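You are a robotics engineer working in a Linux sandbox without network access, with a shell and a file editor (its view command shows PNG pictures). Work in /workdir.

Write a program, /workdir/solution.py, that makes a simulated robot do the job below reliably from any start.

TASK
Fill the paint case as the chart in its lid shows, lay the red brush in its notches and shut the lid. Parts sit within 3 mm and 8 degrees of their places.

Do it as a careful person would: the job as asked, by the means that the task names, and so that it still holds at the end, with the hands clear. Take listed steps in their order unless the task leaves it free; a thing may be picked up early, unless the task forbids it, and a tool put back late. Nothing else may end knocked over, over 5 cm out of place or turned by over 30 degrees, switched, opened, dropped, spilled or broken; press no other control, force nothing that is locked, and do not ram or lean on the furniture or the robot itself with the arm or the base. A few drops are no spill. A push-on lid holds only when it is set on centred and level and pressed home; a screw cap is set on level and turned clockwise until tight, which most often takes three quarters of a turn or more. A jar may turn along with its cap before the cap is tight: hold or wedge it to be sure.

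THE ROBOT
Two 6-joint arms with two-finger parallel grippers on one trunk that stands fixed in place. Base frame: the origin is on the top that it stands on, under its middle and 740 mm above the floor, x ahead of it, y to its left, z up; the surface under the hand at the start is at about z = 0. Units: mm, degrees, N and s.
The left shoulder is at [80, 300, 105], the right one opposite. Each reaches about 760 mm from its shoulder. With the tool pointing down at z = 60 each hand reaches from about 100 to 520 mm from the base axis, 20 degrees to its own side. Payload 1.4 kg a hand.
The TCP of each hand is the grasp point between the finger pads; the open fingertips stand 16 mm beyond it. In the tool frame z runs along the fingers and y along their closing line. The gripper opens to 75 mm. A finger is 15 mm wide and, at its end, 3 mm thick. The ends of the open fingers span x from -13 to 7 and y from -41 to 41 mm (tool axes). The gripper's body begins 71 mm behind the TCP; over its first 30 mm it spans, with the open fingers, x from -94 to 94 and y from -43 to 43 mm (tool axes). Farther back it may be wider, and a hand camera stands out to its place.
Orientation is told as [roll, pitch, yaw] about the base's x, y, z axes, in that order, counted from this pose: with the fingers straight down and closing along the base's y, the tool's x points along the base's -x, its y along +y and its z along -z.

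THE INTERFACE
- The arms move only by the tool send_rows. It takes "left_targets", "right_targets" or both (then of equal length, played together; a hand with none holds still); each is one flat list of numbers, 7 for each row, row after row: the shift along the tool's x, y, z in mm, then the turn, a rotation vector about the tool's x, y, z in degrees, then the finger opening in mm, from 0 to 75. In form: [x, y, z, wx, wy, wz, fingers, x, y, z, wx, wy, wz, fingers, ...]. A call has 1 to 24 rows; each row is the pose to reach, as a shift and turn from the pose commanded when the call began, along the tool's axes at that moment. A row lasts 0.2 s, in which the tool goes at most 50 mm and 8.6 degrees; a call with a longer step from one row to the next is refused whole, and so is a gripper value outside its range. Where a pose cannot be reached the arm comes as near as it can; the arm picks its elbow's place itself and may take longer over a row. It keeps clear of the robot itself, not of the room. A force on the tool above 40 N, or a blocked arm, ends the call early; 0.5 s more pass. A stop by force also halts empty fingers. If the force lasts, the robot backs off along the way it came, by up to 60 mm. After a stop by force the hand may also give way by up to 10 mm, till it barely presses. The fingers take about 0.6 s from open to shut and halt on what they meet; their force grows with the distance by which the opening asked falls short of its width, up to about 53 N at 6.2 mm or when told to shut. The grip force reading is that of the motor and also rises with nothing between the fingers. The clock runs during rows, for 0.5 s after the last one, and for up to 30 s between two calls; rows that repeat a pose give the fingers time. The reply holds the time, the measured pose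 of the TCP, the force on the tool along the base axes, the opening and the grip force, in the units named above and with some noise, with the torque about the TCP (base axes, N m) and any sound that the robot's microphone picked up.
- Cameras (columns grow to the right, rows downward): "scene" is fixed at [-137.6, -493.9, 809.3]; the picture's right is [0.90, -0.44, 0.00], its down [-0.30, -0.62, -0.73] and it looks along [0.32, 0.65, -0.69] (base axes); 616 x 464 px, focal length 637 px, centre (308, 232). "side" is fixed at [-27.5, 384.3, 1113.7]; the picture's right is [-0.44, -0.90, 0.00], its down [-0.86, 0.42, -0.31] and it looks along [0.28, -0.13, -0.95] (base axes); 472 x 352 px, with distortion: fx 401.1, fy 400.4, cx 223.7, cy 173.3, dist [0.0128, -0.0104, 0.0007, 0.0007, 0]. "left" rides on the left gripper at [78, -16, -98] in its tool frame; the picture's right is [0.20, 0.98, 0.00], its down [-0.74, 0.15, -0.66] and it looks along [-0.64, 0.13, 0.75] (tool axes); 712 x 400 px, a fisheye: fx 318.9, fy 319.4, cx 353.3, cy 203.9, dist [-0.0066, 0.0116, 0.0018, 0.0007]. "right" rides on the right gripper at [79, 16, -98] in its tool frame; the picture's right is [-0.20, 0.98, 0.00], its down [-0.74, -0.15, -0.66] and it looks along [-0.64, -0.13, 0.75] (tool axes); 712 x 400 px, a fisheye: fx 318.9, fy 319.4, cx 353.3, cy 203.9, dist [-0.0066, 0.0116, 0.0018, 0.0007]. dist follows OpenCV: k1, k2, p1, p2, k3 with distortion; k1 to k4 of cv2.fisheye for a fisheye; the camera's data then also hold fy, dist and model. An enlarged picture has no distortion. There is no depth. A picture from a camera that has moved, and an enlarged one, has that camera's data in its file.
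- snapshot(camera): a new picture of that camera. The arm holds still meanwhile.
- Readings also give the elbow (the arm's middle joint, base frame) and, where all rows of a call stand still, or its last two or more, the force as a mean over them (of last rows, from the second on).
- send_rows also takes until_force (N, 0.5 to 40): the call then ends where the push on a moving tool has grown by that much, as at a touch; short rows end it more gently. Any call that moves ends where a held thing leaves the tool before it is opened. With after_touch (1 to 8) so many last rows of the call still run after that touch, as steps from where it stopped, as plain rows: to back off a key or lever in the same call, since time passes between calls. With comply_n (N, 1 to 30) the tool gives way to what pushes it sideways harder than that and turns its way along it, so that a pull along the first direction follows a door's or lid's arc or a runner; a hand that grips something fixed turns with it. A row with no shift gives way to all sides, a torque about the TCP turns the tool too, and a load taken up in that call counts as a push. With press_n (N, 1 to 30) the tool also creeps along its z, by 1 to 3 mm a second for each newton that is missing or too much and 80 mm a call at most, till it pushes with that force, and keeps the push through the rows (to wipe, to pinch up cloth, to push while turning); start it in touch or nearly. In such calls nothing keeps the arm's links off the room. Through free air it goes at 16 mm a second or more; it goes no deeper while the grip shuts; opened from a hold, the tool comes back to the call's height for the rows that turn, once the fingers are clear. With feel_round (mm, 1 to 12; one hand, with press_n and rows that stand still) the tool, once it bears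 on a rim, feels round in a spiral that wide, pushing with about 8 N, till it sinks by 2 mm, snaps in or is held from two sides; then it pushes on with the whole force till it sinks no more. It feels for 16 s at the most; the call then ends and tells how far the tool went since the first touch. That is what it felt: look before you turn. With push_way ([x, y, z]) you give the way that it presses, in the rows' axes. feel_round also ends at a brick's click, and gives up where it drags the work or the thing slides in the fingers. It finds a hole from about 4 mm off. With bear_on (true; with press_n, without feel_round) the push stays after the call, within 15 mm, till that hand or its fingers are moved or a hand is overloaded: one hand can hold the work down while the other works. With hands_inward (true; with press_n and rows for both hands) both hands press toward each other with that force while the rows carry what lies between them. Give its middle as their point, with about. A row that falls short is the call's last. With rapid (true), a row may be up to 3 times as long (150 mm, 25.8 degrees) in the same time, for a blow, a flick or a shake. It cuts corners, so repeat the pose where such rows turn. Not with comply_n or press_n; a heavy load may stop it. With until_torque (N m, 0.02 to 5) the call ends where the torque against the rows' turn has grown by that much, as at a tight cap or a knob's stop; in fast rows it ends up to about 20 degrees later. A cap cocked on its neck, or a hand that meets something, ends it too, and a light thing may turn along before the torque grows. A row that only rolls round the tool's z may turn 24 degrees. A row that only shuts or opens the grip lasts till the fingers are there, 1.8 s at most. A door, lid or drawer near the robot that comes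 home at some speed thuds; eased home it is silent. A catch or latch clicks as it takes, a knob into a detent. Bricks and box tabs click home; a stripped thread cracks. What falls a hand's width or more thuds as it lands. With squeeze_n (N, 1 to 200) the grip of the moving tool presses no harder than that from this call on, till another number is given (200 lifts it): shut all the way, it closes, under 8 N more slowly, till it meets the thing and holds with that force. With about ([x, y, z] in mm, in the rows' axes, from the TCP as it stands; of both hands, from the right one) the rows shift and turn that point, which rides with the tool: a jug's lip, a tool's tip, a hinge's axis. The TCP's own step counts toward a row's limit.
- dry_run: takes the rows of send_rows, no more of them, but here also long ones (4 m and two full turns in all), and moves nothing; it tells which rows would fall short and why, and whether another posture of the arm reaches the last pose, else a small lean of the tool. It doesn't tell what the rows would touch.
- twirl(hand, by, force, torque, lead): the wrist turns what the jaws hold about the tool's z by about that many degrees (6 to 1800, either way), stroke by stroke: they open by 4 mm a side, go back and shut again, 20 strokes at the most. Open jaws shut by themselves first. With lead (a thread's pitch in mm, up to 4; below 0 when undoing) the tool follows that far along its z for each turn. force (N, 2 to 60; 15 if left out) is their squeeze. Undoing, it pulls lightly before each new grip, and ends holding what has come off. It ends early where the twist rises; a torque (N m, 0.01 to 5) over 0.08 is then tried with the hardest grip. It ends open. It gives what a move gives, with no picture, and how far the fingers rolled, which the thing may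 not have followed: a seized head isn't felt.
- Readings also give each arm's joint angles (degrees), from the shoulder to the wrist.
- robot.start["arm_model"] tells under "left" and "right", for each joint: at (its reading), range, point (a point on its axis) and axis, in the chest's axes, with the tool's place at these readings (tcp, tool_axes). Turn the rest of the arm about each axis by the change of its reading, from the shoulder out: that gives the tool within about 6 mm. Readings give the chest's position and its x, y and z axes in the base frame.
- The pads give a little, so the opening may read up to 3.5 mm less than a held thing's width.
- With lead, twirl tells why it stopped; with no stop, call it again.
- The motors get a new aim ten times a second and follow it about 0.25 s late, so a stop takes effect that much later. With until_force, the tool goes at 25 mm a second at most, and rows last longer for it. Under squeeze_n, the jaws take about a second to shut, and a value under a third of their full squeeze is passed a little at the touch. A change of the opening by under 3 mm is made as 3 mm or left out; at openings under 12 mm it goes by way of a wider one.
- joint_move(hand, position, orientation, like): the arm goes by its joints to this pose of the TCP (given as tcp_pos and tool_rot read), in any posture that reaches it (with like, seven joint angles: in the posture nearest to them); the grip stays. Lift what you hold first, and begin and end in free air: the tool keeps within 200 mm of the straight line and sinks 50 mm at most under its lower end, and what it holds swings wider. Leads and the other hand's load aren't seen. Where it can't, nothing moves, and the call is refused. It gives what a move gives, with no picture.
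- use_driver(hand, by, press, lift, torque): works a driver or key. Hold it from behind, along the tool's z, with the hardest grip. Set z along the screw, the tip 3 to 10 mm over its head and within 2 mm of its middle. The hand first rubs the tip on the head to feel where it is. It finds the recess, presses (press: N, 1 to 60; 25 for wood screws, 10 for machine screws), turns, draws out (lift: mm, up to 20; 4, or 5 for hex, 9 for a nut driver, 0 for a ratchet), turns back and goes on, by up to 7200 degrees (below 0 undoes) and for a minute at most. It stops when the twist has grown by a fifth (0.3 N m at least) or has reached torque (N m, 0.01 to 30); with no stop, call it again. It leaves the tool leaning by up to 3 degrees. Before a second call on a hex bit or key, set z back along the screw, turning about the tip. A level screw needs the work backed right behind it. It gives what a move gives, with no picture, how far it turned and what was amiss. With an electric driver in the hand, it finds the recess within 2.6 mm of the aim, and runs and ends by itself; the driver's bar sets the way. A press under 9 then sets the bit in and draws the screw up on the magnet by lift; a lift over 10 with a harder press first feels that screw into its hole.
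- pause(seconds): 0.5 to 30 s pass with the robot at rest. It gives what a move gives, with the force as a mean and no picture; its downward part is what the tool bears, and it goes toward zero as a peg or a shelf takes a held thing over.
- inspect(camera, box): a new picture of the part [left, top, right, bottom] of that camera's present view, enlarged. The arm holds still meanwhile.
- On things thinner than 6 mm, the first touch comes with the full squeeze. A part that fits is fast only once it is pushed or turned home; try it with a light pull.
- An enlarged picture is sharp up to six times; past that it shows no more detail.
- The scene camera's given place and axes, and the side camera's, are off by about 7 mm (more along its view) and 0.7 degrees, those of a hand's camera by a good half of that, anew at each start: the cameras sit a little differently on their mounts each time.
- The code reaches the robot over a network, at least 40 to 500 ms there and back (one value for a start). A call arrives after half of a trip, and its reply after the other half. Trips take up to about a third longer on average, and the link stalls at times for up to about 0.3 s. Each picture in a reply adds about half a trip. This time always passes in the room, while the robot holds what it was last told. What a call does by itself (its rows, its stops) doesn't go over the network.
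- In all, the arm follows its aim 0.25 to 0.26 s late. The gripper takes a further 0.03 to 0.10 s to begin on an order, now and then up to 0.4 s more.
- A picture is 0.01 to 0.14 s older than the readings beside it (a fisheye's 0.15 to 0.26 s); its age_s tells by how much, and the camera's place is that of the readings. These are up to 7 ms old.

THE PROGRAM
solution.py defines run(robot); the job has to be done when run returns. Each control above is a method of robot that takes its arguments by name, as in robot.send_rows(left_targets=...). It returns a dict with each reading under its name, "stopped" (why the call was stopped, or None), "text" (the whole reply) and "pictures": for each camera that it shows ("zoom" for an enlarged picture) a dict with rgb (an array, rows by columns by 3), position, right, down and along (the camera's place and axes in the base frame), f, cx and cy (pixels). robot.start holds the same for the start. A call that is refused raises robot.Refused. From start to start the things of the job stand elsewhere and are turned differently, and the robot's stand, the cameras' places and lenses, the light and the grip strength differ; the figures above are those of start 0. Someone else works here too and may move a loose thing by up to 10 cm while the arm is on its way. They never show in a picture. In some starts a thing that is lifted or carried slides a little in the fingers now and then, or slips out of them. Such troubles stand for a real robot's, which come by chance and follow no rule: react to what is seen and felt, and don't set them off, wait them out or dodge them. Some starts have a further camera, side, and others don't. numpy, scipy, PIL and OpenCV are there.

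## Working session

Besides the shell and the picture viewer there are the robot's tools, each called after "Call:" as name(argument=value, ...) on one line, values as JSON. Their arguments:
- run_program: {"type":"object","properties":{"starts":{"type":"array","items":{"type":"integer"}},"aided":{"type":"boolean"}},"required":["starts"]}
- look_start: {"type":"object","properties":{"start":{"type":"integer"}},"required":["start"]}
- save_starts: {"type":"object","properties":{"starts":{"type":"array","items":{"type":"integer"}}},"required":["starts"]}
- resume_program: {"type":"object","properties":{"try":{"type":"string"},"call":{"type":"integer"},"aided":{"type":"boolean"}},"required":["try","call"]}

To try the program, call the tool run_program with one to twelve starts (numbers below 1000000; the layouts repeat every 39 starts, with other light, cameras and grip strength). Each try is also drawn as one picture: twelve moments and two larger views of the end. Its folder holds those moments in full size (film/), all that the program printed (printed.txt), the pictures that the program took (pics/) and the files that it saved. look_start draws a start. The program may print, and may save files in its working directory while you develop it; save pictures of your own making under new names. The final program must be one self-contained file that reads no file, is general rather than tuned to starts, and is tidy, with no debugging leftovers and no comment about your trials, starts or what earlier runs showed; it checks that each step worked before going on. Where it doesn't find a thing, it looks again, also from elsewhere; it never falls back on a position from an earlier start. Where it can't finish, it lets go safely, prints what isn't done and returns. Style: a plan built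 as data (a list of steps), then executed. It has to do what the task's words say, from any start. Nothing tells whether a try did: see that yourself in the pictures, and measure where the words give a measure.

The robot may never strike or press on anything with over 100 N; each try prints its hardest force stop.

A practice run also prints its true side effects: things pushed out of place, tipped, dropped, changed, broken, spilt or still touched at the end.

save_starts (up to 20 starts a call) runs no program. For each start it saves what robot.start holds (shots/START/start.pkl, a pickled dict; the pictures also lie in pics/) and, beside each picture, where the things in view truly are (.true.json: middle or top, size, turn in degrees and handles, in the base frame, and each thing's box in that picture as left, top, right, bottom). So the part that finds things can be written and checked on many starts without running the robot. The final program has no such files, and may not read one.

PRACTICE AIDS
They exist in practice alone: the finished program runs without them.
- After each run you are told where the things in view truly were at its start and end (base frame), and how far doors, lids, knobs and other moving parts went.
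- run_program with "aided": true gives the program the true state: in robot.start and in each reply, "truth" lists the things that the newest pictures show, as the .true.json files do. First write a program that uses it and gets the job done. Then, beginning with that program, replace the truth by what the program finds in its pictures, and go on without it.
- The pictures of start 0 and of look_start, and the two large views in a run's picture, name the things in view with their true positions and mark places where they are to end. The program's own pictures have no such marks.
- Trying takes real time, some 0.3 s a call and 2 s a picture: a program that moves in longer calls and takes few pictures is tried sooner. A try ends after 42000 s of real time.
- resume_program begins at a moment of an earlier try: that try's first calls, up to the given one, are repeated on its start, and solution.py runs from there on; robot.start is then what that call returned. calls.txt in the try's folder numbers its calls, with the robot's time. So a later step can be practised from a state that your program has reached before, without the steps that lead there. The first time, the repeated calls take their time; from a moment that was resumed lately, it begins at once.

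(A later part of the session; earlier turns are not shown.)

```bash
cd /workdir; cat src/00* src/10_geometry.py src/20_space.py 2>/dev/null
```

```text
import itertools
from contextlib import suppress
from dataclasses import dataclass, field
from functools import cached_property, partial

import cv2
import numpy as np
from scipy import ndimage
from scipy.optimize import least_squares, linear_sum_assignment
from scipy.spatial.transform import Rotation

# ---------------------------------------------------------------------------
# Frames
# ---------------------------------------------------------------------------

TOOL_DOWN = np.diag([-1.0, 1.0, -1.0])


def rot(axis, degrees):
    """Rotation matrices about a base axis (0, 1, 2); degrees may be an array."""
    a = np.radians(np.asarray(degrees, float))
    i, j = (axis + 1) % 3, (axis + 2) % 3
    m = np.zeros(a.shape + (3, 3))
    m[..., axis, axis] = 1
    m[..., i, i] = m[..., j, j] = np.cos(a)
    m[..., j, i] = np.sin(a)
    m[..., i, j] = -np.sin(a)
    return m


def frame(r=np.eye(3), p=(0, 0, 0)):
    r, p = np.asarray(r, float), np.asarray(p, float)
    t = np.zeros(np.broadcast_shapes(r.shape[:-2], p.shape[:-1]) + (4, 4))
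    t[..., :3, :3], t[..., :3, 3], t[..., 3, 3] = r, p, 1
    return t


def shift(x=0.0, y=0.0, z=0.0):
    return frame(p=(x, y, z))


def flat(x, y, yaw, z=0.0):
    return frame(rot(2, yaw), (x, y, z))


def inv(t):
    r = np.swapaxes(t[..., :3, :3], -1, -2)
    return frame(r, -(r @ t[..., :3, 3:])[..., 0])


def apply(t, points):
    return np.asarray(points, float) @ np.swapaxes(t[..., :3, :3], -1, -2) + (
        t[:3, 3] if t.ndim == 2 else t[..., None, :3, 3])


def to_vector(t):
    """Shift (mm) and rotation vector (degrees) of a frame."""
    return np.concatenate([t[..., :3, 3], Rotation.from_matrix(t[..., :3, :3]).as_rotvec(degrees=True)], -1)


def from_vector(v):
    v = np.asarray(v, float)
    return frame(Rotation.from_rotvec(v[..., 3:], degrees=True).as_matrix(), v[..., :3])


def between(a, b, fractions):
    return a @ from_vector(np.outer(fractions, to_vector(inv(a) @ b)))


def yaw_of(t):
    return np.degrees(np.arctan2(t[..., 1, 0], t[..., 0, 0]))


def tilt_of(t):
    return np.degrees(np.arccos(np.clip(t[..., 2, 2], -1, 1)))


def level(t, z=0.0):
    return flat(t[0, 3], t[1, 3], yaw_of(t), z)


def wrap(degrees, period=360.0):
    return (degrees + period / 2) % period - period / 2


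def norm(v):
    return np.linalg.norm(v, axis=-1)


def unit(v):
    return v / np.maximum(norm(v), 1e-9)[..., None]


def line(a, b, step):
    a, b = np.asarray(a, float), np.asarray(b, float)
    return np.linspace(a, b, max(2, int(np.ceil(norm(b - a) / step)) + 1))


def loop(half_x, half_y, z, step):
    """Points round a rectangle."""
    corners = np.array([(-half_x, -half_y, z), (half_x, -half_y, z), (half_x, half_y, z), (-half_x, half_y, z)])
    sides = [line(a, b, step) for a, b in zip(corners, np.roll(corners, -1, 0))]
    return np.vstack([(side[1:] + side[:-1]) / 2 for side in sides])


def grid(*axes):
    return np.stack(np.meshgrid(*axes, indexing="ij"), -1).reshape(-1, len(axes)).astype(float)


# ---------------------------------------------------------------------------
# The things of the job (mm). The case's x runs along its hinge, its y toward it.
# ---------------------------------------------------------------------------

PAN = np.array([24.0, 36.0, 15.0])
CASE_HALF = (122.0, 80.0)
TRAY_Z, FLOOR_Z = 11.0, 6.0
TRAY = (115.0, -40.0, 73.0)
WELL_HALF = (12.5, 18.5)
PAINT_HALF, PAINT_Z, PAN_ROUND = (10.66, 16.66), (14.05, 14.5), 0.9
WELLS = [(35.0 * (column - 2.5), y) for y in (42.0, -14.0) for column in range(6)]
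NOTCH_X, NOTCH_Y, NOTCH_TOP = 40.0, -57.0, 18.0
HINGE = (0.0, 82.0, 12.0)
LID_LENGTH, LID_INNER, LID_OUTER, LID_OPEN = 163.0, -1.0, 18.0, 112.0
SWATCHES = np.array([(35.0 * (column - 2.5), y, 13.5) for y in (-106.0, -51.0) for column in range(6)])
BRUSH_HALF, BRUSH_RADIUS, FERRULE_X, REST_Z, LAID_Z = 78.0, 4.5, 32.0, 18.0, 15.0
BRUSH_GOALS = shift(0, NOTCH_Y, LAID_Z)[None]


def well_goals(well):
    """A pan may sit in its well either way round."""
    return np.array([flat(*WELLS[well], yaw, FLOOR_Z) for yaw in (0, 180)])


def lid_frame(case, angle):
    """Origin on the hinge; shut, the lid lies along -y and above z = 0."""
    return case @ frame(rot(0, -angle), HINGE)


# ---------------------------------------------------------------------------
# The arms
# ---------------------------------------------------------------------------

SIDE = {"left": 1.0, "right": -1.0}
UPPER_ARM, FOREARM, WRIST_LINK = 264.0, (245.0, 60.0), 74.0
WRIST_IN_TOOL = np.array([-44.0, 0.0, -166.3])
FLANGE = np.array([[0.0, 0.0, 1.0], [0.0, 1.0, 0.0], [-1.0, 0.0, 0.0]])
JOINT_LOW = np.array([-140.0, -80.0, 14.0, -88.0, -88.0, -118.0])
JOINT_HIGH = np.array([140.0, 118.0, 175.0, 88.0, 88.0, 118.0])
TIP_Z, TIP_FRONT, TIP_BACK = 16.0, 6.5, -4.5


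def arm_base(side):
    return np.array([60.0, 300.0 * SIDE[side], 105.0])


def joints_of(side, tool):
    """Joint angles (swing, shoulder, elbow, wrist pitch, wrist yaw, roll) for tool frames."""
    r = tool[..., :3, :3]
    w = tool[..., :3, 3] + r @ WRIST_IN_TOOL - arm_base(side)
    swing = np.degrees(np.arctan2(w[..., 1], w[..., 0]))
    m = rot(2, -swing) @ r @ FLANGE.T
    yaw = np.degrees(np.arcsin(np.clip(m[..., 1, 0], -1, 1)))
    pitch = np.degrees(np.arctan2(-m[..., 2, 0], m[..., 0, 0]))
    m = rot(2, -yaw) @ rot(1, -pitch) @ m
    roll = np.degrees(np.arctan2(m[..., 2, 1], m[..., 1, 1]))
    out = np.hypot(w[..., 0], w[..., 1]) - 20 - WRIST_LINK * np.cos(np.radians(pitch))
    up = w[..., 2] + WRIST_LINK * np.sin(np.radians(pitch))
    span = np.hypot(out, up)
    cosine = (UPPER_ARM ** 2 + span ** 2 - np.hypot(*FOREARM) ** 2) / (2 * UPPER_ARM * span)
    shoulder = np.arctan2(out, up) - np.arccos(np.clip(cosine, -1, 1))
    fore = np.degrees(np.arctan2(UPPER_ARM * np.cos(shoulder) - up, out - UPPER_ARM * np.sin(shoulder))
                      + np.arctan2(FOREARM[1], FOREARM[0]))
    shoulder = np.degrees(shoulder)
    elbow = fore - shoulder + 90 - 300 * np.maximum(cosine - 1, 0)
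    return np.stack([swing, shoulder, elbow, pitch - fore, yaw, roll], -1)


def links_of(side, q):
    """Frames of the upper arm, the forearm, the wrist and the tool."""
    upper = frame(rot(2, q[..., 0]), arm_base(side)) @ frame(rot(1, q[..., 1]), (20, 0, 0))
    fore = upper @ frame(rot(1, q[..., 2] - 90), (0, 0, UPPER_ARM))
    wrist = fore @ frame(rot(1, q[..., 3]), (FOREARM[0], 0, FOREARM[1]))
    tool = wrist @ frame(rot(2, q[..., 4]) @ rot(0, q[..., 5]) @ FLANGE, (WRIST_LINK, 0, 0))
    return upper, fore, wrist, tool @ shift(*-WRIST_IN_TOOL)


def joint_room(q):
    return np.minimum(q - JOINT_LOW, JOINT_HIGH - q).min(-1)


def balls(points, radius):
    points = np.asarray(points, float).reshape(-1, 3)
    return np.column_stack([points, np.full(len(points), float(radius))])


LINK_BALLS = (
    balls(line((0, 0, 90), (0, 0, UPPER_ARM), 45), 44),
    np.vstack([balls((0, 0, 40), 50), balls(line((50, 0, 60), (200, 0, 60), 40), 38),
               balls((FOREARM[0], 0, FOREARM[1]), 50)]),
    np.vstack([balls([(45, 0, 0), (74, 0, 0)], 40), balls([(72, 0, 50), (72, 0, 78)], 43)]),
)
# A finger's sections: z, its front and back x, and its thickness there.
FINGER = np.array([(15.5, 6.8, -5, 2.2), (6, 7, -12.5, 4), (-4, 7, -20.5, 6), (-15, 7.5, -30, 8.5), (-27, 11, -50, 14),
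                   (-37, 13, -72, 18), (-45, 14, -96, 22), (-58, 15, -96, 26), (-70, 15, -96, 26)], float)
FINGER_POINTS = np.vstack([line((front, y, z), (back, y, z), 6 if z > 0 else 22)
                           for z, front, back, thick in FINGER for y in ((0, thick) if z > -20 else (thick,))])


def hand_balls(side, opening):
    fingers = [(FINGER_POINTS + (0, opening / 2, 0)) * (1, s, 1) for s in (1, -1)]
    camera = np.array([86.0, -17.0 * SIDE[side], -106.0])
    return np.vstack([
        balls(fingers, 0),
        balls(grid((-82, -44, -6), (-32, 0, 32), (-68,)), 15),
        balls((-84, 0, -88), 20),
        balls(line((-44, 0, -85), (-44, 0, -160), 25), 32),
        balls(line((0, camera[1] / 3, -108), camera, 18), 9),
        balls(camera, 21),
    ])


def arm_balls(side, q, opening, load=None):
    """Centres and radii of balls that enclose the arm; load is more balls in the tool frame."""
    hand = hand_balls(side, opening)
    parts = LINK_BALLS + (hand if load is None else np.vstack([hand, load]),)
    centres = [apply(t, part[:, :3]) for t, part in zip(links_of(side, q), parts)]
    return np.concatenate(centres, -2), np.concatenate([part[:, 3] for part in parts])


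# ---------------------------------------------------------------------------
# Obstacles
# ---------------------------------------------------------------------------

@dataclass
class Box:
    pose: np.ndarray
    half: np.ndarray
    pad: float = 0.0

    @property
    def top(self):
        return self.pose[2, 3] + np.abs(self.pose[2, :3]) @ self.half + self.pad

    def distance(self, points):
        d = np.abs(apply(inv(self.pose), points)) - self.half
        return norm(np.maximum(d, 0)) + np.minimum(d.max(-1), 0) - self.pad

    def blocks(self, points, eye):
        """Whether the box stands between the points and the eye."""
        start, end = apply(inv(self.pose), points), apply(inv(self.pose), eye)
        way = np.where(np.abs(end - start) < 1e-9, 1e-9, end - start)
        reach = (self.half + self.pad) * np.sign(way)
        enters, leaves = ((-reach - start) / way).max(-1), ((reach - start) / way).min(-1)
        return (enters < leaves) & (leaves > 0) & (enters < 1)

    def corners(self):
        return apply(self.pose, grid(*[(-1, 1)] * 3) * (self.half + self.pad))


@dataclass
class Rod:
    a: np.ndarray
    b: np.ndarray
    radius: float

    @property
    def top(self):
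        return max(self.a[2], self.b[2]) + self.radius

    def distance(self, points):
        axis = np.subtract(self.b, self.a)
        along = np.clip((points - self.a) @ axis / (axis @ axis), 0, 1)
        return norm(points - self.a - along[..., None] * axis) - self.radius


def block(pose, low, high, pad=0.0):
    low, high = np.array(low, float), np.array(high, float)
    return Box(pose @ shift(*(low + high) / 2), (high - low) / 2, pad)


def in_sight(points, eye, boxes):
    seen = np.ones(np.shape(points)[:-1], bool)
    for box in boxes:
        seen = seen & ~box.blocks(points, eye)
    return seen


def pan_block(pose, pad=0.0):
    return block(pose, PAN * (-0.5, -0.5, 0), PAN * (0.5, 0.5, 1), pad)


def case_blocks(case):
    (x, y), (side, front, back) = CASE_HALF, TRAY
    return [block(case, (-x, front, 0), (x, y, TRAY_Z)), block(case, (-x, -y, 0), (x, front, FLOOR_Z)),
            block(case, (-x, -y, 0), (x, -back, TRAY_Z)),
            block(case, (-x, -y, 0), (-side, y, TRAY_Z)), block(case, (side, -y, 0), (x, y, TRAY_Z))]


def notch_blocks(case):
    return [block(case, (x - 4, -73, 0), (x + 4, -40, NOTCH_TOP)) for x in (-NOTCH_X, NOTCH_X)]


def lid_blocks(case, angle):
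    lid = lid_frame(case, angle)
    return [block(lid, (-CASE_HALF[0], -LID_LENGTH, LID_INNER), (CASE_HALF[0], 0, LID_OUTER)),
            block(lid, (-19, -LID_LENGTH - 13, 8), (19, -LID_LENGTH, LID_OUTER + 1))]


def brush_block(pose, pad=0.0):
    return Box(pose, np.array([BRUSH_HALF, BRUSH_RADIUS, BRUSH_RADIUS]), pad)


def rest_blocks(rest):
    return [block(rest, (-45, -20, 0), (45, 20, 5))] + [block(rest, (x - 5, -20, 0), (x + 5, 20, 20)) for x in (-40, 40)]


POSTS = [Rod((0, 0, -20), (0, 0, 8), 52), Rod((0, 0, 30), (0, 0, 70), 38), Rod((0, 0, 90), (-190, 0, 635), 20),
         Rod((60, 300, 0), (70, 300, 105), 46), Rod((60, -300, 0), (70, -300, 105), 46)]
FOOT_PLATES = [block(flat(60, y, 0), (-40, -102, 0), (40, 102, 6)) for y in (-300, 300)]
TRUNK = POSTS + FOOT_PLATES


class Space:
    """The room that one arm has among a set of obstacles, and ways through it."""

    LOW = 45.0
    TRAVEL_GAP = 12.0
    WEIGHTS = np.array([6.0, 1.0, 1.0, 2.0, 3.0, 3.0])

    def __init__(self, side, obstacles, opening, load=None, other=None):
        self.side, self.opening, self.load, self.other = side, opening, load, other
        self.low = [o for o in obstacles if o.top < self.LOW]
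        self.tall = [o for o in obstacles if o.top >= self.LOW]

    def gaps(self, tools):
        """Clearance (mm, 30 at most) for each tool frame; -99 where the joints don't reach."""
        tools = np.asarray(tools).reshape(-1, 4, 4)
        q = joints_of(self.side, tools)
        reached = joint_room(q) > 1.5
        result = np.full(len(tools), -99.0)
        if not reached.any():
            return result
        centres, radii = arm_balls(self.side, q[reached], self.opening, self.load)
        lever = norm(centres - apply(tools[reached], [(0, 0, TIP_Z)]))
        radii = radii + 0.045 * np.clip(lever - 20, 0, 300)
        gap = np.minimum(centres[..., 2] - radii, 30.0)
        low = centres[..., 2] - radii < self.LOW + 30
        gap[low] = np.minimum(gap[low], self._distance(self.low, centres[low]) - radii[low])
        gap = np.minimum(gap, self._distance(self.tall, centres) - radii)
        outer = len(LINK_BALLS[0]) + len(LINK_BALLS[1]) - 1
        gap[:, outer:] = np.minimum(gap[:, outer:], self._distance(TRUNK, centres[:, outer:]) - radii[:, outer:])
        own = Rod(arm_base(self.side), arm_base(self.side) + (0, 0, 60), 50)
        gap[:, outer:] = np.minimum(gap[:, outer:], own.distance(centres[:, outer:]) - radii[:, outer:])
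        if self.other is not None:
            near, sizes = self.other
            squared = (centres ** 2).sum(-1)[..., None] + (near ** 2).sum(-1) - 2 * centres @ near.T
            gap = np.minimum(gap, (np.sqrt(np.maximum(squared, 0)) - sizes).min(-1) - radii)
        result[reached] = gap.min(-1)
        return result

    @staticmethod
    def _distance(obstacles, points):
        d = np.full(points.shape[:-1], 999.0)
        for o in obstacles:
            d = np.minimum(d, o.distance(points))
        return d

    def coordinates(self, tool):
        """Bearing, radius and height about the arm's base; heading off the bearing, pitch and lean."""
        x, y = tool[:2, 3] - arm_base(self.side)[:2]
        bearing = np.degrees(np.arctan2(y, x))
        lean, pitch, yaw = Rotation.from_matrix(tool[:3, :3] @ TOOL_DOWN).as_euler("xyz", degrees=True)
        return np.array([bearing, np.hypot(x, y), tool[2, 3], wrap(yaw - bearing), pitch, lean])

    def tools(self, c):
        c = np.asarray(c, float)
        bearing = np.radians(c[..., 0])
        x, y = arm_base(self.side)[:2]
        place = np.stack([x + c[..., 1] * np.cos(bearing), y + c[..., 1] * np.sin(bearing), c[..., 2]], -1)
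        return frame(rot(2, c[..., 0] + c[..., 3]) @ rot(1, c[..., 4]) @ rot(0, c[..., 5]) @ TOOL_DOWN, place)

    def length(self, a, b):
        return norm((b - a) * self.WEIGHTS)

    def steps(self, a, b, step=10.0):
        return np.linspace(a, b, int(self.length(a, b) / step) + 2)

    def way(self, start, goal, rng):
        """Tool frames of a clear way from start to goal, or None. A loaded hand keeps its tilt and stays low."""
        ends = np.array([self.coordinates(start), self.coordinates(goal)])
        end_gaps = np.minimum(self.gaps(np.array([start, goal])), self.TRAVEL_GAP) - 1.0
        if end_gaps[1] < -8:
            return None

        def free(c):
            need = np.minimum(self.TRAVEL_GAP, (end_gaps + 0.06 * self.length(c[:, None], ends)).min(-1))
            if end_gaps[0] < -50:
                need = np.where(self.length(c, ends[0]) < 30, -100, np.maximum(need, 0))
            return self.gaps(self.tools(c)) >= need

        def clear(a, b):
            return free(self.steps(a, b)).all()

        corners = [ends[0], ends[1]] if clear(*ends) else self._search(ends, free, rng)
        if corners is None:
            return None
        for _ in range(30 if len(corners) > 2 else 0):
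            dense = np.vstack([self.steps(a, b, 30)[:-1] for a, b in zip(corners, corners[1:])] + [corners[-1]])
            owner = np.concatenate([[k] * (len(self.steps(a, b, 30)) - 1)
                                    for k, (a, b) in enumerate(zip(corners, corners[1:]))] + [[len(corners) - 1]])
            i, j = sorted(rng.integers(len(dense), size=2))
            if owner[j] > owner[i] and clear(dense[i], dense[j]):
                corners = corners[:owner[i] + 1] + [dense[i], dense[j]] + corners[owner[j] + 1:]
        return self.tools(np.vstack([self.steps(a, b, 15)[1:] for a, b in zip(corners, corners[1:])]))

    def _search(self, ends, free, rng):
        """Grow a tree from either end until the two meet."""
        trees = [[(ends[0], None)], [(ends[1], None)]]

        def grow(tree, target):
            k = int(np.argmin(self.length(np.array([c for c, _ in tree]), target)))
            steps = self.steps(tree[k][0], target)
            ok = free(steps)
            n = len(ok) if ok.all() else int(np.argmin(ok))
            for c in [*steps[6:n - 1:8], *(steps[n - 1:n] if n > 1 else [])]:
                tree.append((c, k))
                k = len(tree) - 1
            return k, ok.all()

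        def branch(tree, k):
            return [] if k is None else branch(tree, tree[k][1]) + [tree[k][0]]

        low, high = ends.min(0), ends.max(0)
        for attempt in range(400):
            width = min(1.0, 0.25 + attempt / 80)
            loose = width if self.load is None else max(0.0, width - 0.6)
            below = np.array([25, 60 + 200 * width, 0, 60 * width, 45 * loose, 30 * loose])
            above = np.array([25, 120 * width, 30 + 200 * (width if self.load is None else width ** 2),
                              60 * width, 15 * loose, 30 * loose])
            targets = rng.uniform(np.maximum(low - below, (-150, 110, 0, -125, -70, -70)), high + above, (12, 6))
            targets = targets[free(targets)]
            if len(targets):
                first = attempt % 2
                i, _ = grow(trees[first], targets[0])
                j, met = grow(trees[1 - first], trees[first][i][0])
                if met:
                    corners = branch(trees[first], i) + branch(trees[1 - first], j)[::-1]
                    return corners[::-1] if first else corners
        return None
```

```bash
cd /workdir; cat src/30_picture.py src/40_models.py src/45_table.py
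```

```text
# ---------------------------------------------------------------------------
# Pictures
# ---------------------------------------------------------------------------

TABLE_TINT = np.exp([-0.12, 0.0, -0.22])
GREEN, WOOD, WHITE, RED, NOT_GREEN, NOT_RED = range(6)


def ramp(value, zero, one):
    return np.clip((value - zero) / (one - zero), 0, 1)


def tints(rgb):
    """Greenness and warmth of colours: the sum and the difference of log(G/B) and log(G/R)."""
    r, g, b = np.moveaxis(np.log(rgb + 3), -1, 0)
    return 2 * g - r - b, r - b


def table_gain(rgb, fallback):
    """Channel gains that give the table top its known tint, which takes the camera's colour cast out."""
    pixels = cv2.blur(rgb, (3, 3))[::4, ::4].reshape(-1, 3)
    green, warm = tints(pixels)
    table = (np.abs(green - 0.33) < 0.07) & (np.abs(warm - 0.1) < 0.22) & (pixels[:, 1] > 50)
    if table.mean() < 0.1:
        return fallback
    return (TABLE_TINT / np.median(pixels[table] / pixels[table, 1:2], 0)).astype(np.float32)


class Picture:
    """An image with its lens; pose is the camera's frame (x right, y down, z along the view), good to skew."""

    def __init__(self, data, gain=np.ones(3, np.float32), skew=1.0):
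        self.skew = np.radians(skew)
        rgb = np.asarray(data["rgb"], np.float32)
        self.gain = table_gain(rgb, gain)
        self.rgb = rgb * self.gain
        self.size = np.array(self.rgb.shape[1::-1])
        self.focal = np.array([data["f"], data.get("fy", data["f"])], float)
        self.centre = np.array([data["cx"], data["cy"]], float) - 0.5
        self.model, self.dist = data.get("model"), data.get("dist")
        axes = np.column_stack([data["right"], data["down"], data["along"]])
        self.pose = frame(Rotation.from_matrix(axes).as_matrix(), data["position"])
        self.hidden = np.zeros(self.rgb.shape[:2], np.uint8)

    @cached_property
    def kinds(self):
        """For each pixel, from 0 to 1: how much it looks like each of the kinds GREEN to NOT_RED."""
        rgb = cv2.GaussianBlur(self.rgb, (0, 0), 0.8)
        green, warm = tints(rgb)
        table = ramp(np.abs(green - 0.34), 0.17, 0.1) * ramp(np.abs(warm - 0.1), 0.36, 0.24)
        wood = ramp(warm, 0.42, 0.6) * ramp(warm, 2.0, 1.6) * ramp(green, -0.35, -0.2) * ramp(green, 0.6, 0.4)
        white = ramp(np.abs(green), 0.22, 0.14) * ramp(np.abs(warm - 0.12), 0.5, 0.35) * ramp(rgb[..., 1], 50, 75)
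        red = ramp(green, -0.4, -0.7) * ramp(warm, 0.5, 0.8)
        return np.stack([table, wood, white, red, 1 - table, 1 - red])

    def project(self, points):
        """Pixels of points given in the camera's frame; points behind it land far outside."""
        depth = points[..., 2:]
        xy = points[..., :2] / np.maximum(depth, 1e-3)
        if self.model == "fisheye":
            r = norm(xy)[..., None] + 1e-9
            a = np.arctan(r)
            xy = xy / r * a * (1 + sum(k * a ** (2 * n + 2) for n, k in enumerate(self.dist)))
            depth = np.where(a < 1.13, depth, -1)
        elif self.model == "radial":
            r = np.minimum(norm(xy)[..., None], 1.0)
            xy = xy * (1 + self.dist[0] * r ** 2 + self.dist[1] * r ** 4)
        return np.where(depth > 1, np.clip(xy * self.focal + self.centre, -2e4, 2e4), -2e4)

    def pixels(self, points):
        return self.project(apply(inv(self.pose), points))

    def rays(self, pixels):
        """Directions in the camera's frame."""
        xy = (np.asarray(pixels, float) - self.centre) / self.focal
        if self.model == "fisheye":
            r = norm(xy)[..., None] + 1e-9
            a = r
            for _ in range(4):
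                a = r / (1 + sum(k * a ** (2 * n + 2) for n, k in enumerate(self.dist)))
            xy = xy / r * np.tan(np.minimum(a, 1.5))
        return np.concatenate([xy, np.ones(xy.shape[:-1] + (1,))], -1)

    def on_plane(self, pixels, z):
        d = self.rays(pixels) @ self.pose[:3, :3].T
        return self.pose[:3, 3] + d * ((z - self.pose[2, 3]) / np.minimum(d[..., 2:], -1e-3))

    def shows(self, pixels, border=2):
        inside = ((pixels >= border) & (pixels < self.size - 1 - border)).all(-1)
        at = np.where(inside[..., None], pixels, 0).astype(int)
        return inside & (self.hidden[at[..., 1], at[..., 0]] == 0)

    def sample(self, pixels, image=None):
        image = self.rgb if image is None else image
        at = np.asarray(pixels, np.float32).reshape(-1, 2)
        padded = np.zeros((len(at) // 1024 * 1024 + 1024, 2), np.float32)
        padded[:len(at)] = at
        values = cv2.remap(image, padded.reshape(-1, 1024, 2), None, cv2.INTER_LINEAR, borderMode=cv2.BORDER_REPLICATE)
        return values.reshape((-1,) + image.shape[2:])[:len(at)].reshape(np.shape(pixels)[:-1] + image.shape[2:])

    def hide(self, points, grow=0):
        """Mark what a convex body covers as hidden; its points are given in the camera's frame."""
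        pixels = self.project(points[points[:, 2] > 12])
        pixels = pixels[(np.abs(pixels) < 1.9e4).all(1)]
        if len(pixels) > 2:
            hull = cv2.convexHull(np.round(pixels).astype(np.int32))
            cv2.fillConvexPoly(self.hidden, hull, 1)
            if grow:
                cv2.polylines(self.hidden, [hull], True, 1, 2 * int(np.ceil(grow)))

    def hide_balls(self, centres, radii):
        """Mark what balls cover as hidden; their centres are given in the base frame."""
        local = apply(inv(self.pose), centres)
        for at, point, radius in zip(self.project(local), local, radii):
            if np.abs(at).max() < 3000 and point[2] > radius:
                size = self.focal[0] * (radius / (norm(point) if self.model == "fisheye" else point[2]) + self.skew)
                cv2.circle(self.hidden, (int(at[0]), int(at[1])), int(size), 1, -1)

    def sharpness(self, points):
        """Pixels to a millimetre at these points."""
        return self.focal[0] / norm(points - self.pose[:3, 3])

    def doubt(self, points):
        """How far off (mm) a point on the table may be placed by this picture."""
        way = self.pose[:3, 3] - points
        return 3 + self.skew * norm(way) ** 2 / np.maximum(way[..., 2], 1)

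    def eye(self, pose):
        """The camera's place in the frame of a thing."""
        return (inv(pose) @ self.pose)[..., :3, 3]


# ---------------------------------------------------------------------------
# Rough search: a thing is a set of marks, rows of point, kind, gain if it matches and loss if not
# ---------------------------------------------------------------------------

def marks(points, kind, gain=1.0, loss=1.0):
    points = np.asarray(points, float).reshape(-1, 3)
    return np.hstack([points, np.tile((kind, gain, loss), (len(points), 1))])


def likeness(picture, poses, thing, solids=()):
    """For each pose in the base frame: the marks' score, and the most that those in view could score."""
    pixels = picture.project(apply(inv(picture.pose) @ poses, thing[:, :3]))
    shown = picture.shows(pixels, 0) & in_sight(thing[:, :3], picture.eye(poses)[..., None, :], solids)
    at = np.where(shown[..., None], pixels + 0.5, 0).astype(int)
    match = picture.kinds[thing[:, 3].astype(int), at[..., 1], at[..., 0]]
    return (shown * (match * (thing[:, 4] + thing[:, 5]) - thing[:, 5])).sum(-1), shown @ thing[:, 4]


def match(picture, poses, thing, solids=(), least=0.5):
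    """The share of the best possible score; marks out of view count as misses if less than `least` are in view."""
    score, most = likeness(picture, poses, thing, solids)
    return score / np.maximum(most, least * thing[:, 4].sum())


def moves(reach, step, turn, turn_step):
    """Level shifts and turns that fill a disc and a fan."""
    def both_ways(limit, stride):
        return stride * np.arange(-int(limit / stride), int(limit / stride) + 1)
    x, y, yaw = grid(both_ways(reach, step), both_ways(reach, step), both_ways(turn, turn_step)).T
    return frame(rot(2, yaw), np.column_stack([x, y, 0 * x]))[np.hypot(x, y) <= 1.2 * reach]


def seek(score, guess, stages, keep=1):
    """Search round the guess in ever finer stages of moves; the best poses, best first."""
    poses = guess.reshape(-1, 4, 4)
    for stage in stages:
        poses = (poses[:, None] @ stage).reshape(-1, 4, 4)
        values = np.concatenate([score(poses[k:k + 2000]) for k in range(0, len(poses), 2000)])
        stride = np.diff(np.unique(np.round(stage[:, 0, 3], 3)), append=np.inf)[0]
        best = []
        while len(best) < keep and values.max() > -np.inf:
            best.append(poses[values.argmax()])
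            alike = np.abs(wrap(yaw_of(poses) - yaw_of(best[-1]))) < 25
            values[alike & (norm(poses[:, :2, 3] - best[-1][:2, 3]) < 2.5 * stride)] = -np.inf
        poses = np.array(best)
    return poses


# ---------------------------------------------------------------------------
# Fine fit: a thing is a set of edges, rows of point, direction, outward direction and kind
# ---------------------------------------------------------------------------

ANY_EDGE, WHITE_ENDS, WHITE_BEGINS, WOOD_ENDS, DARK_ENDS, RED_ENDS = range(6)
EDGE_COLOURS = np.array([(0, 0, 0), (0.4, 0, -1.0), (0.25, 0.4, 0.35), (-0.8, 0.8, 0), (0.3, 0.4, 0.3),
                         (-0.45, 0.85, 0)], np.float32)


def edge_points(a, b, outward, step, kind):
    """Rows along a straight edge, short of its ends."""
    a, b = np.asarray(a, float), np.asarray(b, float)
    count = max(2, int(round(norm(b - a) / step)))
    points = a + np.outer((np.arange(count) + 1.0) / (count + 1), b - a)
    return np.hstack([points, np.tile(np.r_[unit(b - a), outward, kind], (count, 1))])


def outline(low, high, radius, eye, step, kind):
    """Edges along the silhouette of a box with rounded edges."""
    centre, half = np.add(high, low) / 2, np.subtract(high, low) / 2 - radius
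    rows = [np.zeros((0, 10))]
    for axis in range(3):
        along, first, second = np.roll(np.eye(3), -axis, 0)
        for u, v in itertools.product((first, -first), (second, -second)):
            middle = centre + (u + v) * half
            if ((eye - middle) @ u > radius) != ((eye - middle) @ v > radius) and half[axis] > step:
                outward = unit(np.cross(along, eye - middle))
                outward *= np.sign(outward @ (u + v))
                middle = middle + radius * outward
                rows.append(edge_points(middle - along * half, middle + along * half, outward, step, kind))
    return np.vstack(rows)


def find_edges(picture, pose, edges, reach):
    """Search across the edges of a thing (pose: thing to camera). Gives pixels, normals and weights."""
    at = picture.project(apply(pose, edges[:, :3]))
    along = unit(picture.project(apply(pose, edges[:, :3] + 0.3 * edges[:, 3:6])) - at)
    outward = picture.project(apply(pose, edges[:, :3] + 0.3 * edges[:, 6:9])) - at
    normal = along[:, ::-1] * (-1, 1)
    normal *= np.sign((normal * outward).sum(1))[:, None]
    offsets = np.arange(-np.ceil(reach) - 3, np.ceil(reach) + 3.1, 0.5)
    across = at[:, None] + offsets[:, None] * normal[:, None]
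    values = sum(picture.sample(across + k * along[:, None]) for k in (-1.5, 0, 1.5)) / 3
    slope = ndimage.gaussian_filter1d(values, 2.0, axis=1, order=1)
    kind = edges[:, 9].astype(int)
    strength = (slope * EDGE_COLOURS[kind][:, None]).sum(2)
    size = norm(slope) / 2
    strength = np.where((kind == ANY_EDGE)[:, None] | (kind == WHITE_BEGINS)[:, None] & (strength > 0), size, strength)
    inner = strength[:, 1:-1]
    peak = (inner >= strength[:, :-2]) & (inner > strength[:, 2:]) & (np.abs(offsets[1:-1]) <= reach + 0.5)
    score = np.where(peak, inner * np.exp(-0.5 * (offsets[1:-1] / reach) ** 2), 0)
    k, rows = score.argmax(1) + 1, np.arange(len(edges))
    left, middle, right = strength[rows, k - 1], strength[rows, k], strength[rows, k + 1]
    nudge = np.clip(0.5 * (left - right) / np.minimum(left - 2 * middle + right, -1e-6), -1, 1)
    found = at + (offsets[k] + 0.5 * nudge)[:, None] * normal
    weight = ramp(middle / (values.max((1, 2)) + 20), 0.005, 0.015) * (score.max(1) > 0)
    return found, normal, np.where(picture.shows(at, 4), weight * picture.shows(found, 4), np.nan)


@dataclass
class Fit:
    pose: np.ndarray
    found: float = 0.0
    shown: int = 0
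    covariance: np.ndarray = None

    @property
    def share(self):
        return self.found / max(self.shown, 1)


def fit_edges(picture, guess, edges_from, reaches, spread, prior=None):
    """Move a thing (base frame) till its edges lie on the picture's, held to the prior within the spread."""
    pose = inv(picture.pose) @ guess
    prior = pose if prior is None else inv(picture.pose) @ prior
    stiffness = np.diag(1 / np.square(spread))
    probes = from_vector(np.eye(6) * 0.01)
    for reach in reaches:
        edges = edges_from(inv(pose)[:3, 3])
        found, normal, weight = find_edges(picture, pose, edges, reach)
        shown = ~np.isnan(weight)
        points, found, normal, weight = edges[shown, :3], found[shown], normal[shown], weight[shown]
        scale = max(0.7, reach / 2.5)

        def misses(p):
            return ((picture.project(apply(p, points)) - found) * normal).sum(-1)

        for _ in range(3):
            miss = misses(pose)
            slopes = (misses(pose @ probes) - miss).T / 0.01
            w = weight / (1 + (miss / scale) ** 2) ** 2 / scale ** 2
            information = slopes.T @ (slopes * w[:, None]) + stiffness
            pull = slopes.T @ (w * miss) + stiffness @ to_vector(inv(prior) @ pose)
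            pose = pose @ from_vector(-np.linalg.solve(information, pull))
    return Fit(picture.pose @ pose, weight @ (np.abs(misses(pose)) < 1.2), len(points), np.linalg.inv(information))


# ---------------------------------------------------------------------------
# How the things look
# ---------------------------------------------------------------------------

HERE = np.eye(4)
FOUR_WAYS = np.array([(1.0, 0, 0), (-1, 0, 0), (0, 1, 0), (0, -1, 0)])
PAN_MARKS = np.vstack([
    marks(grid((0,), (-9, 0, 9), (15.2,)), NOT_GREEN), marks(loop(10, 16, 15.1, 7), NOT_GREEN, 1.0, 1.5),
    marks([loop(12.1, 18.1, z, 10) for z in (3, 10)], WHITE, 0.7, 0.4),
    marks([loop(16, 22, z, 12) for z in (0, 15)], GREEN, 0.4, 0.4)])
PAN_SOLID = [pan_block(HERE)]
BLOB_CORE = marks(grid((-6, 0, 6), (-6, 0, 6), (15,)), NOT_GREEN)
BLOB_RING = marks(apply(frame(rot(2, np.arange(0, 360, 30))), [(34, 0, 7)]), GREEN, 1.0, 0.0)
BRUSH_MARKS = np.vstack([
    marks(line((-73, 0, 0), (FERRULE_X - 3, 0, 0), 5), RED),
    marks(grid(np.linspace(-70, 60, 10), (-11, 11), (0,)), NOT_RED, 0.2, 1.0),
    marks(grid((-92, -84, 37, 44, 51), (0,), (0,)), NOT_RED, 0.4, 1.0),
    marks(grid((38, 46, 54, 68), (0,), (0,)), NOT_GREEN, 0.7, 0.7),
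    marks(grid((-90, -70, 70, 90), (-22, 22), (0,)), GREEN, 0.3, 0.0)])


def paint_edges(eye, step):
    x, y = PAINT_HALF
    return outline((-x, -y, PAINT_Z[0]), (x, y, PAINT_Z[1]), 0.0, eye, step, WHITE_BEGINS)


def pan_edges(eye, painted=True):
    """The outline of a pan and of its paint; if that is as white as the pan, the near edges of its top instead."""
    half = np.r_[PAN[:2] / 2, 0]
    rows = [outline(-half, half + (0, 0, PAINT_Z[0]), PAN_ROUND, eye, 1.5, ANY_EDGE)]
    if eye[2] > PAN[2] and painted:
        rows.append(paint_edges(eye, 1.5))
    for outward in FOUR_WAYS if eye[2] > PAN[2] and not painted else []:
        if (eye - outward * half) @ outward > 0:
            middle, along = outward * (half - 0.3) + (0, 0, PAINT_Z[0] - 0.3), np.cross(outward, (0, 0, 1)) * (half - 1)
            rows.append(edge_points(middle - along, middle + along, outward, 1.5, ANY_EDGE))
    return np.vstack(rows)


def brush_edges(eye):
    """The outline of the red handle."""
    toward = unit(eye * (0, 1, 1))
    across = np.cross((1, 0, 0), toward)
    rows = [edge_points((-62, 0, 0) + s * BRUSH_RADIUS * across, (FERRULE_X, 0, 0) + s * BRUSH_RADIUS * across,
                        s * across, 2, RED_ENDS) for s in (1, -1)]
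    for x, radius, outward in ((FERRULE_X, BRUSH_RADIUS - 0.2, 1), (-BRUSH_HALF, 1.5 * (eye[0] < -BRUSH_HALF), -1)):
        middle = (x, 0, 0) + radius * toward
        rows.append(edge_points(middle - 1.3 * across, middle + 1.3 * across, (outward, 0, 0), 0.25, RED_ENDS))
    return np.vstack(rows)


def seated_blocks(filled, pad):
    return [pan_block(shift(*WELLS[k], FLOOR_Z), pad) for k in filled]


def well_edges(x, y):
    """The upper edges of a well's four walls."""
    half = np.r_[WELL_HALF, 0]
    rows = []
    for inward in FOUR_WAYS:
        middle, along = (x, y, TRAY_Z) - inward * half, np.cross(inward, (0, 0, 1)) * half
        rows.append(edge_points(middle - along, middle + along, inward, 4, WHITE_ENDS))
    return np.vstack(rows)


WELL_EDGES = [well_edges(*well) for well in WELLS]


def case_edges(filled, lid, eye):
    """The edges of the white tray and the case's outline, as far as the eye sees them."""
    rows = []
    for k in set(range(len(WELLS))) - set(filled):
        top, foot = WELL_EDGES[k].copy(), WELL_EDGES[k].copy()
        top[:, 2] -= 0.15 * (((eye - top[:, :3]) * top[:, 6:9]).sum(1) > 0)
        foot[:, 2] = FLOOR_Z
        mouth = foot[:, :3] + (eye - foot[:, :3]) * (TRAY_Z - FLOOR_Z) / (eye[2] - FLOOR_Z)
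        rows += [top, foot[(np.abs(mouth[:, :2] - WELLS[k]) < np.subtract(WELL_HALF, 0.8)).all(1)]]
    side, front, back = TRAY
    rows += [edge_points((s * side, front, TRAY_Z), (s * side, back, TRAY_Z), (s, 0, 0), 4, WHITE_ENDS) for s in (-1, 1)]
    rows.append(edge_points((-side, back, TRAY_Z), (side, back, TRAY_Z), (0, 1, 0), 4, WHITE_ENDS))
    z = FLOOR_Z if eye[1] < front else TRAY_Z
    rows.append(edge_points((-side, front, z), (side, front, z), (0, -1, 0), 4, WHITE_ENDS))
    rim = outline((-CASE_HALF[0], -CASE_HALF[1], TRAY_Z - 11), (*CASE_HALF, TRAY_Z + 0.5), 1.0, eye, 8, WOOD_ENDS)
    edges = np.vstack(rows + [rim[rim[:, 1] < CASE_HALF[1] - 5]])
    covers = seated_blocks(filled, 1.5) + [Box(b.pose, b.half, 1.5) for b in notch_blocks(HERE)]
    rows = [edges[in_sight(edges[:, :3], eye, covers)]]
    for seat in (np.r_[WELLS[k], FLOOR_Z] for k in filled):
        rows.append(paint_edges(eye - seat, 7) + np.r_[seat, np.zeros(7)])
    edges = np.vstack(rows)
    return edges[in_sight(edges[:, :3], eye, lid_blocks(HERE, lid))]


def finger_edges(opening):
    """The outline of the open fingers' ends as the hand's camera sees it."""
    rows = []
    for s in (1, -1):
        inner = s * opening / 2
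        rows += [edge_points((6.8, inner + s * 2.0, 15), (6.8, inner + s * 7.4, -12), (1, s, 0), 1.5, DARK_ENDS),
                 edge_points((-5.3, inner, 15), (-26.5, inner, -11.5), (-1, -s, 0), 2, DARK_ENDS),
                 edge_points((4, inner, 15.5), (-5, inner, 15.2), (0, -s, 0), 1, DARK_ENDS),
                 edge_points((6.8, inner + s * 1.1, 14.7), (6.8, inner + s * 2.1, 14.7), (1, 0, 1), 0.2, DARK_ENDS)]
    return np.vstack(rows)


CASE_SOLID = [block(HERE, (-CASE_HALF[0], -CASE_HALF[1], 0), (*CASE_HALF, TRAY_Z - 1))]


def tray_marks(filled):
    """Marks on the tray, in its empty wells and on the wood round it, and on the table outside."""
    side, front, back = TRAY
    bars = [(35.0 * k + 1.5 * np.sign(k) * (abs(k) == 3), y, TRAY_Z) for k in range(-3, 4) for y in (-24, -4, 32, 52)]
    bands = grid(np.linspace(-105, 105, 13), (-36.5, 14, 67), (TRAY_Z,))
    wells = [(x + dx, y + dy, TRAY_Z - 1) for k, (x, y) in enumerate(WELLS) if k not in filled
             for dx, dy in grid((-6, 6), (-11, 11))]
    channel = grid((-100, -75, -55, -20, 0, 20, 55, 75, 100), (-52, -66), (TRAY_Z - 1,))
    outside = loop(CASE_HALF[0] + 16, CASE_HALF[1] + 16, 0, 25)
    return np.vstack([marks(bars, WHITE), marks(bands, WHITE), marks(wells, WOOD), marks(channel, WOOD),
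                      marks(loop(side + 3.5, back + 3.5, TRAY_Z, 25), WOOD),
                      marks(outside[outside[:, 1] < CASE_HALF[1]], GREEN, 0.4, 0.8)])


def shut_edges(eye):
    return outline((-CASE_HALF[0], -CASE_HALF[1], 0), (*CASE_HALF, HINGE[2] + LID_OUTER), 1.0, eye, 4, WOOD_ENDS)


SHUT_MARKS = np.vstack([marks(grid(np.linspace(-116, 116, 14), np.linspace(-74, 74, 9), (HINGE[2] + LID_OUTER + 1,)), WOOD),
                        marks(loop(CASE_HALF[0] + 7, CASE_HALF[1] + 7, HINGE[2] + LID_OUTER, 10), GREEN, 1.0, 0.3)])


# ---------------------------------------------------------------------------
# The table top
# ---------------------------------------------------------------------------

def disc(radius):
    return cv2.getStructuringElement(cv2.MORPH_ELLIPSE, (2 * int(round(radius)) + 1,) * 2)


class Table:
    """A map of where the top was seen bare. As an obstacle, it is every wide patch that was not.

    Beyond the top's outline those are walls; within it, the leaflet, which leans back from its long front edge.
    """

    STEP = 5.0
    XS, YS = np.arange(-450, 950, STEP), np.arange(-950, 950, STEP)
    CELLS = grid(XS, YS, (0,)).reshape(len(XS), len(YS), 3)
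    TALL, WIDE, LEAN = 275.0, 150.0, 0.44
    top = np.inf

    def __init__(self):
        self.bare = np.zeros(self.CELLS.shape[:2], bool)
        self.unseen = np.ones(self.bare.shape)
        self.lean = np.zeros(3)
        self.to_tall = self.to_wall = self.to_edge = np.zeros(self.bare.shape)

    def add(self, picture, blockers):
        """Note the bare table that a picture shows, and where it shows something else."""
        green = cv2.morphologyEx(np.uint8(picture.kinds[GREEN] > 0.5), cv2.MORPH_CLOSE, disc(2))
        sure = cv2.erode(green, disc(0.7 * picture.skew * picture.focal[0]))
        pixels = picture.pixels(self.CELLS)
        shown = picture.shows(pixels) & (picture.doubt(self.CELLS) < 40)
        cells, pixels = self.CELLS[shown], pixels[shown]
        self.bare[shown] |= picture.sample(pixels, sure) > 0
        plain = ramp(picture.sharpness(cells), 0.35, 0.7) * in_sight(cells, picture.pose[:3, 3], blockers)
        self.unseen[shown] *= 1 - plain * np.where(picture.sample(pixels, green) > 0, 0.98, 0.65)

    def under(self, boxes, margin):
        mask = np.zeros(self.bare.shape, np.uint8)
        for box in boxes:
            corners = (box.corners()[:, 1::-1] - (self.YS[0], self.XS[0])) / self.STEP
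            cv2.fillConvexPoly(mask, cv2.convexHull(np.round(corners).astype(np.int32)), 1)
        return cv2.dilate(mask, disc(margin / self.STEP)) > 0

    def update(self, known):
        """Work the distances out anew; known are boxes that account for what is not bare."""
        _, labels, stats, _ = cv2.connectedComponentsWithStats(np.uint8(self.bare))
        low = self.bare & (stats[labels, cv2.CC_STAT_AREA] * self.STEP ** 2 > 4000) | self.under(known, 15)
        table = cv2.fillConvexPoly(np.zeros(low.shape, np.uint8), cv2.convexHull(cv2.findNonZero(np.uint8(low))), 1)
        room = np.maximum.accumulate(table[::-1])[::-1]
        doubtful = np.uint8(~low & (room == table))
        wide = cv2.morphologyEx(doubtful, cv2.MORPH_OPEN, disc(self.WIDE / 2 / self.STEP))
        tall = doubtful & cv2.dilate(wide, disc(0.22 * self.WIDE / self.STEP))
        self.to_tall, self.to_wall, self.to_edge = self._signed(1 - tall), self._signed(room), self._signed(table)
        foot = (self.to_tall < 0) & (self.to_tall > -8) & (self.to_edge > 15) & (self.unseen < 0.6)
        self.lean = self.LEAN * self._across(self.CELLS[foot])

    def _across(self, cells):
        """The way, from the robot, across a long straight row of these cells; zero if there is none."""
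        ways = rot(2, np.arange(-58, 59, 2)) @ (1.0, 0, 0)
        counts = [np.convolve(np.histogram(cells @ way, np.arange(0, 1000, 5))[0], np.ones(3)).max() for way in ways]
        return ways[np.argmax(np.convolve(counts, np.ones(5), "same"))] * (max(counts) * self.STEP > 270)

    def _signed(self, free):
        inside, outside = (cv2.distanceTransform(mask, cv2.DIST_L2, 5) for mask in (free, 1 - free))
        return self.STEP * (inside - outside)

    def at(self, values, points):
        index = (points[..., :2] - (self.XS[0], self.YS[0])) / self.STEP + 0.5
        index = np.clip(index, 0, np.subtract(values.shape, 1)).astype(int)
        return values[index[..., 0], index[..., 1]]

    def distance(self, points):
        foot = points - self.lean * np.clip(points[..., 2:], 0, self.TALL)
        beside = np.maximum(self.at(self.to_tall, points), 0.9 * self.at(self.to_tall, foot))
        above = points[..., 2] - self.TALL
        tall = np.where((beside > 0) & (above > 0), np.hypot(beside, above), np.maximum(beside, above))
        return np.minimum(tall, self.at(self.to_wall, points))
```

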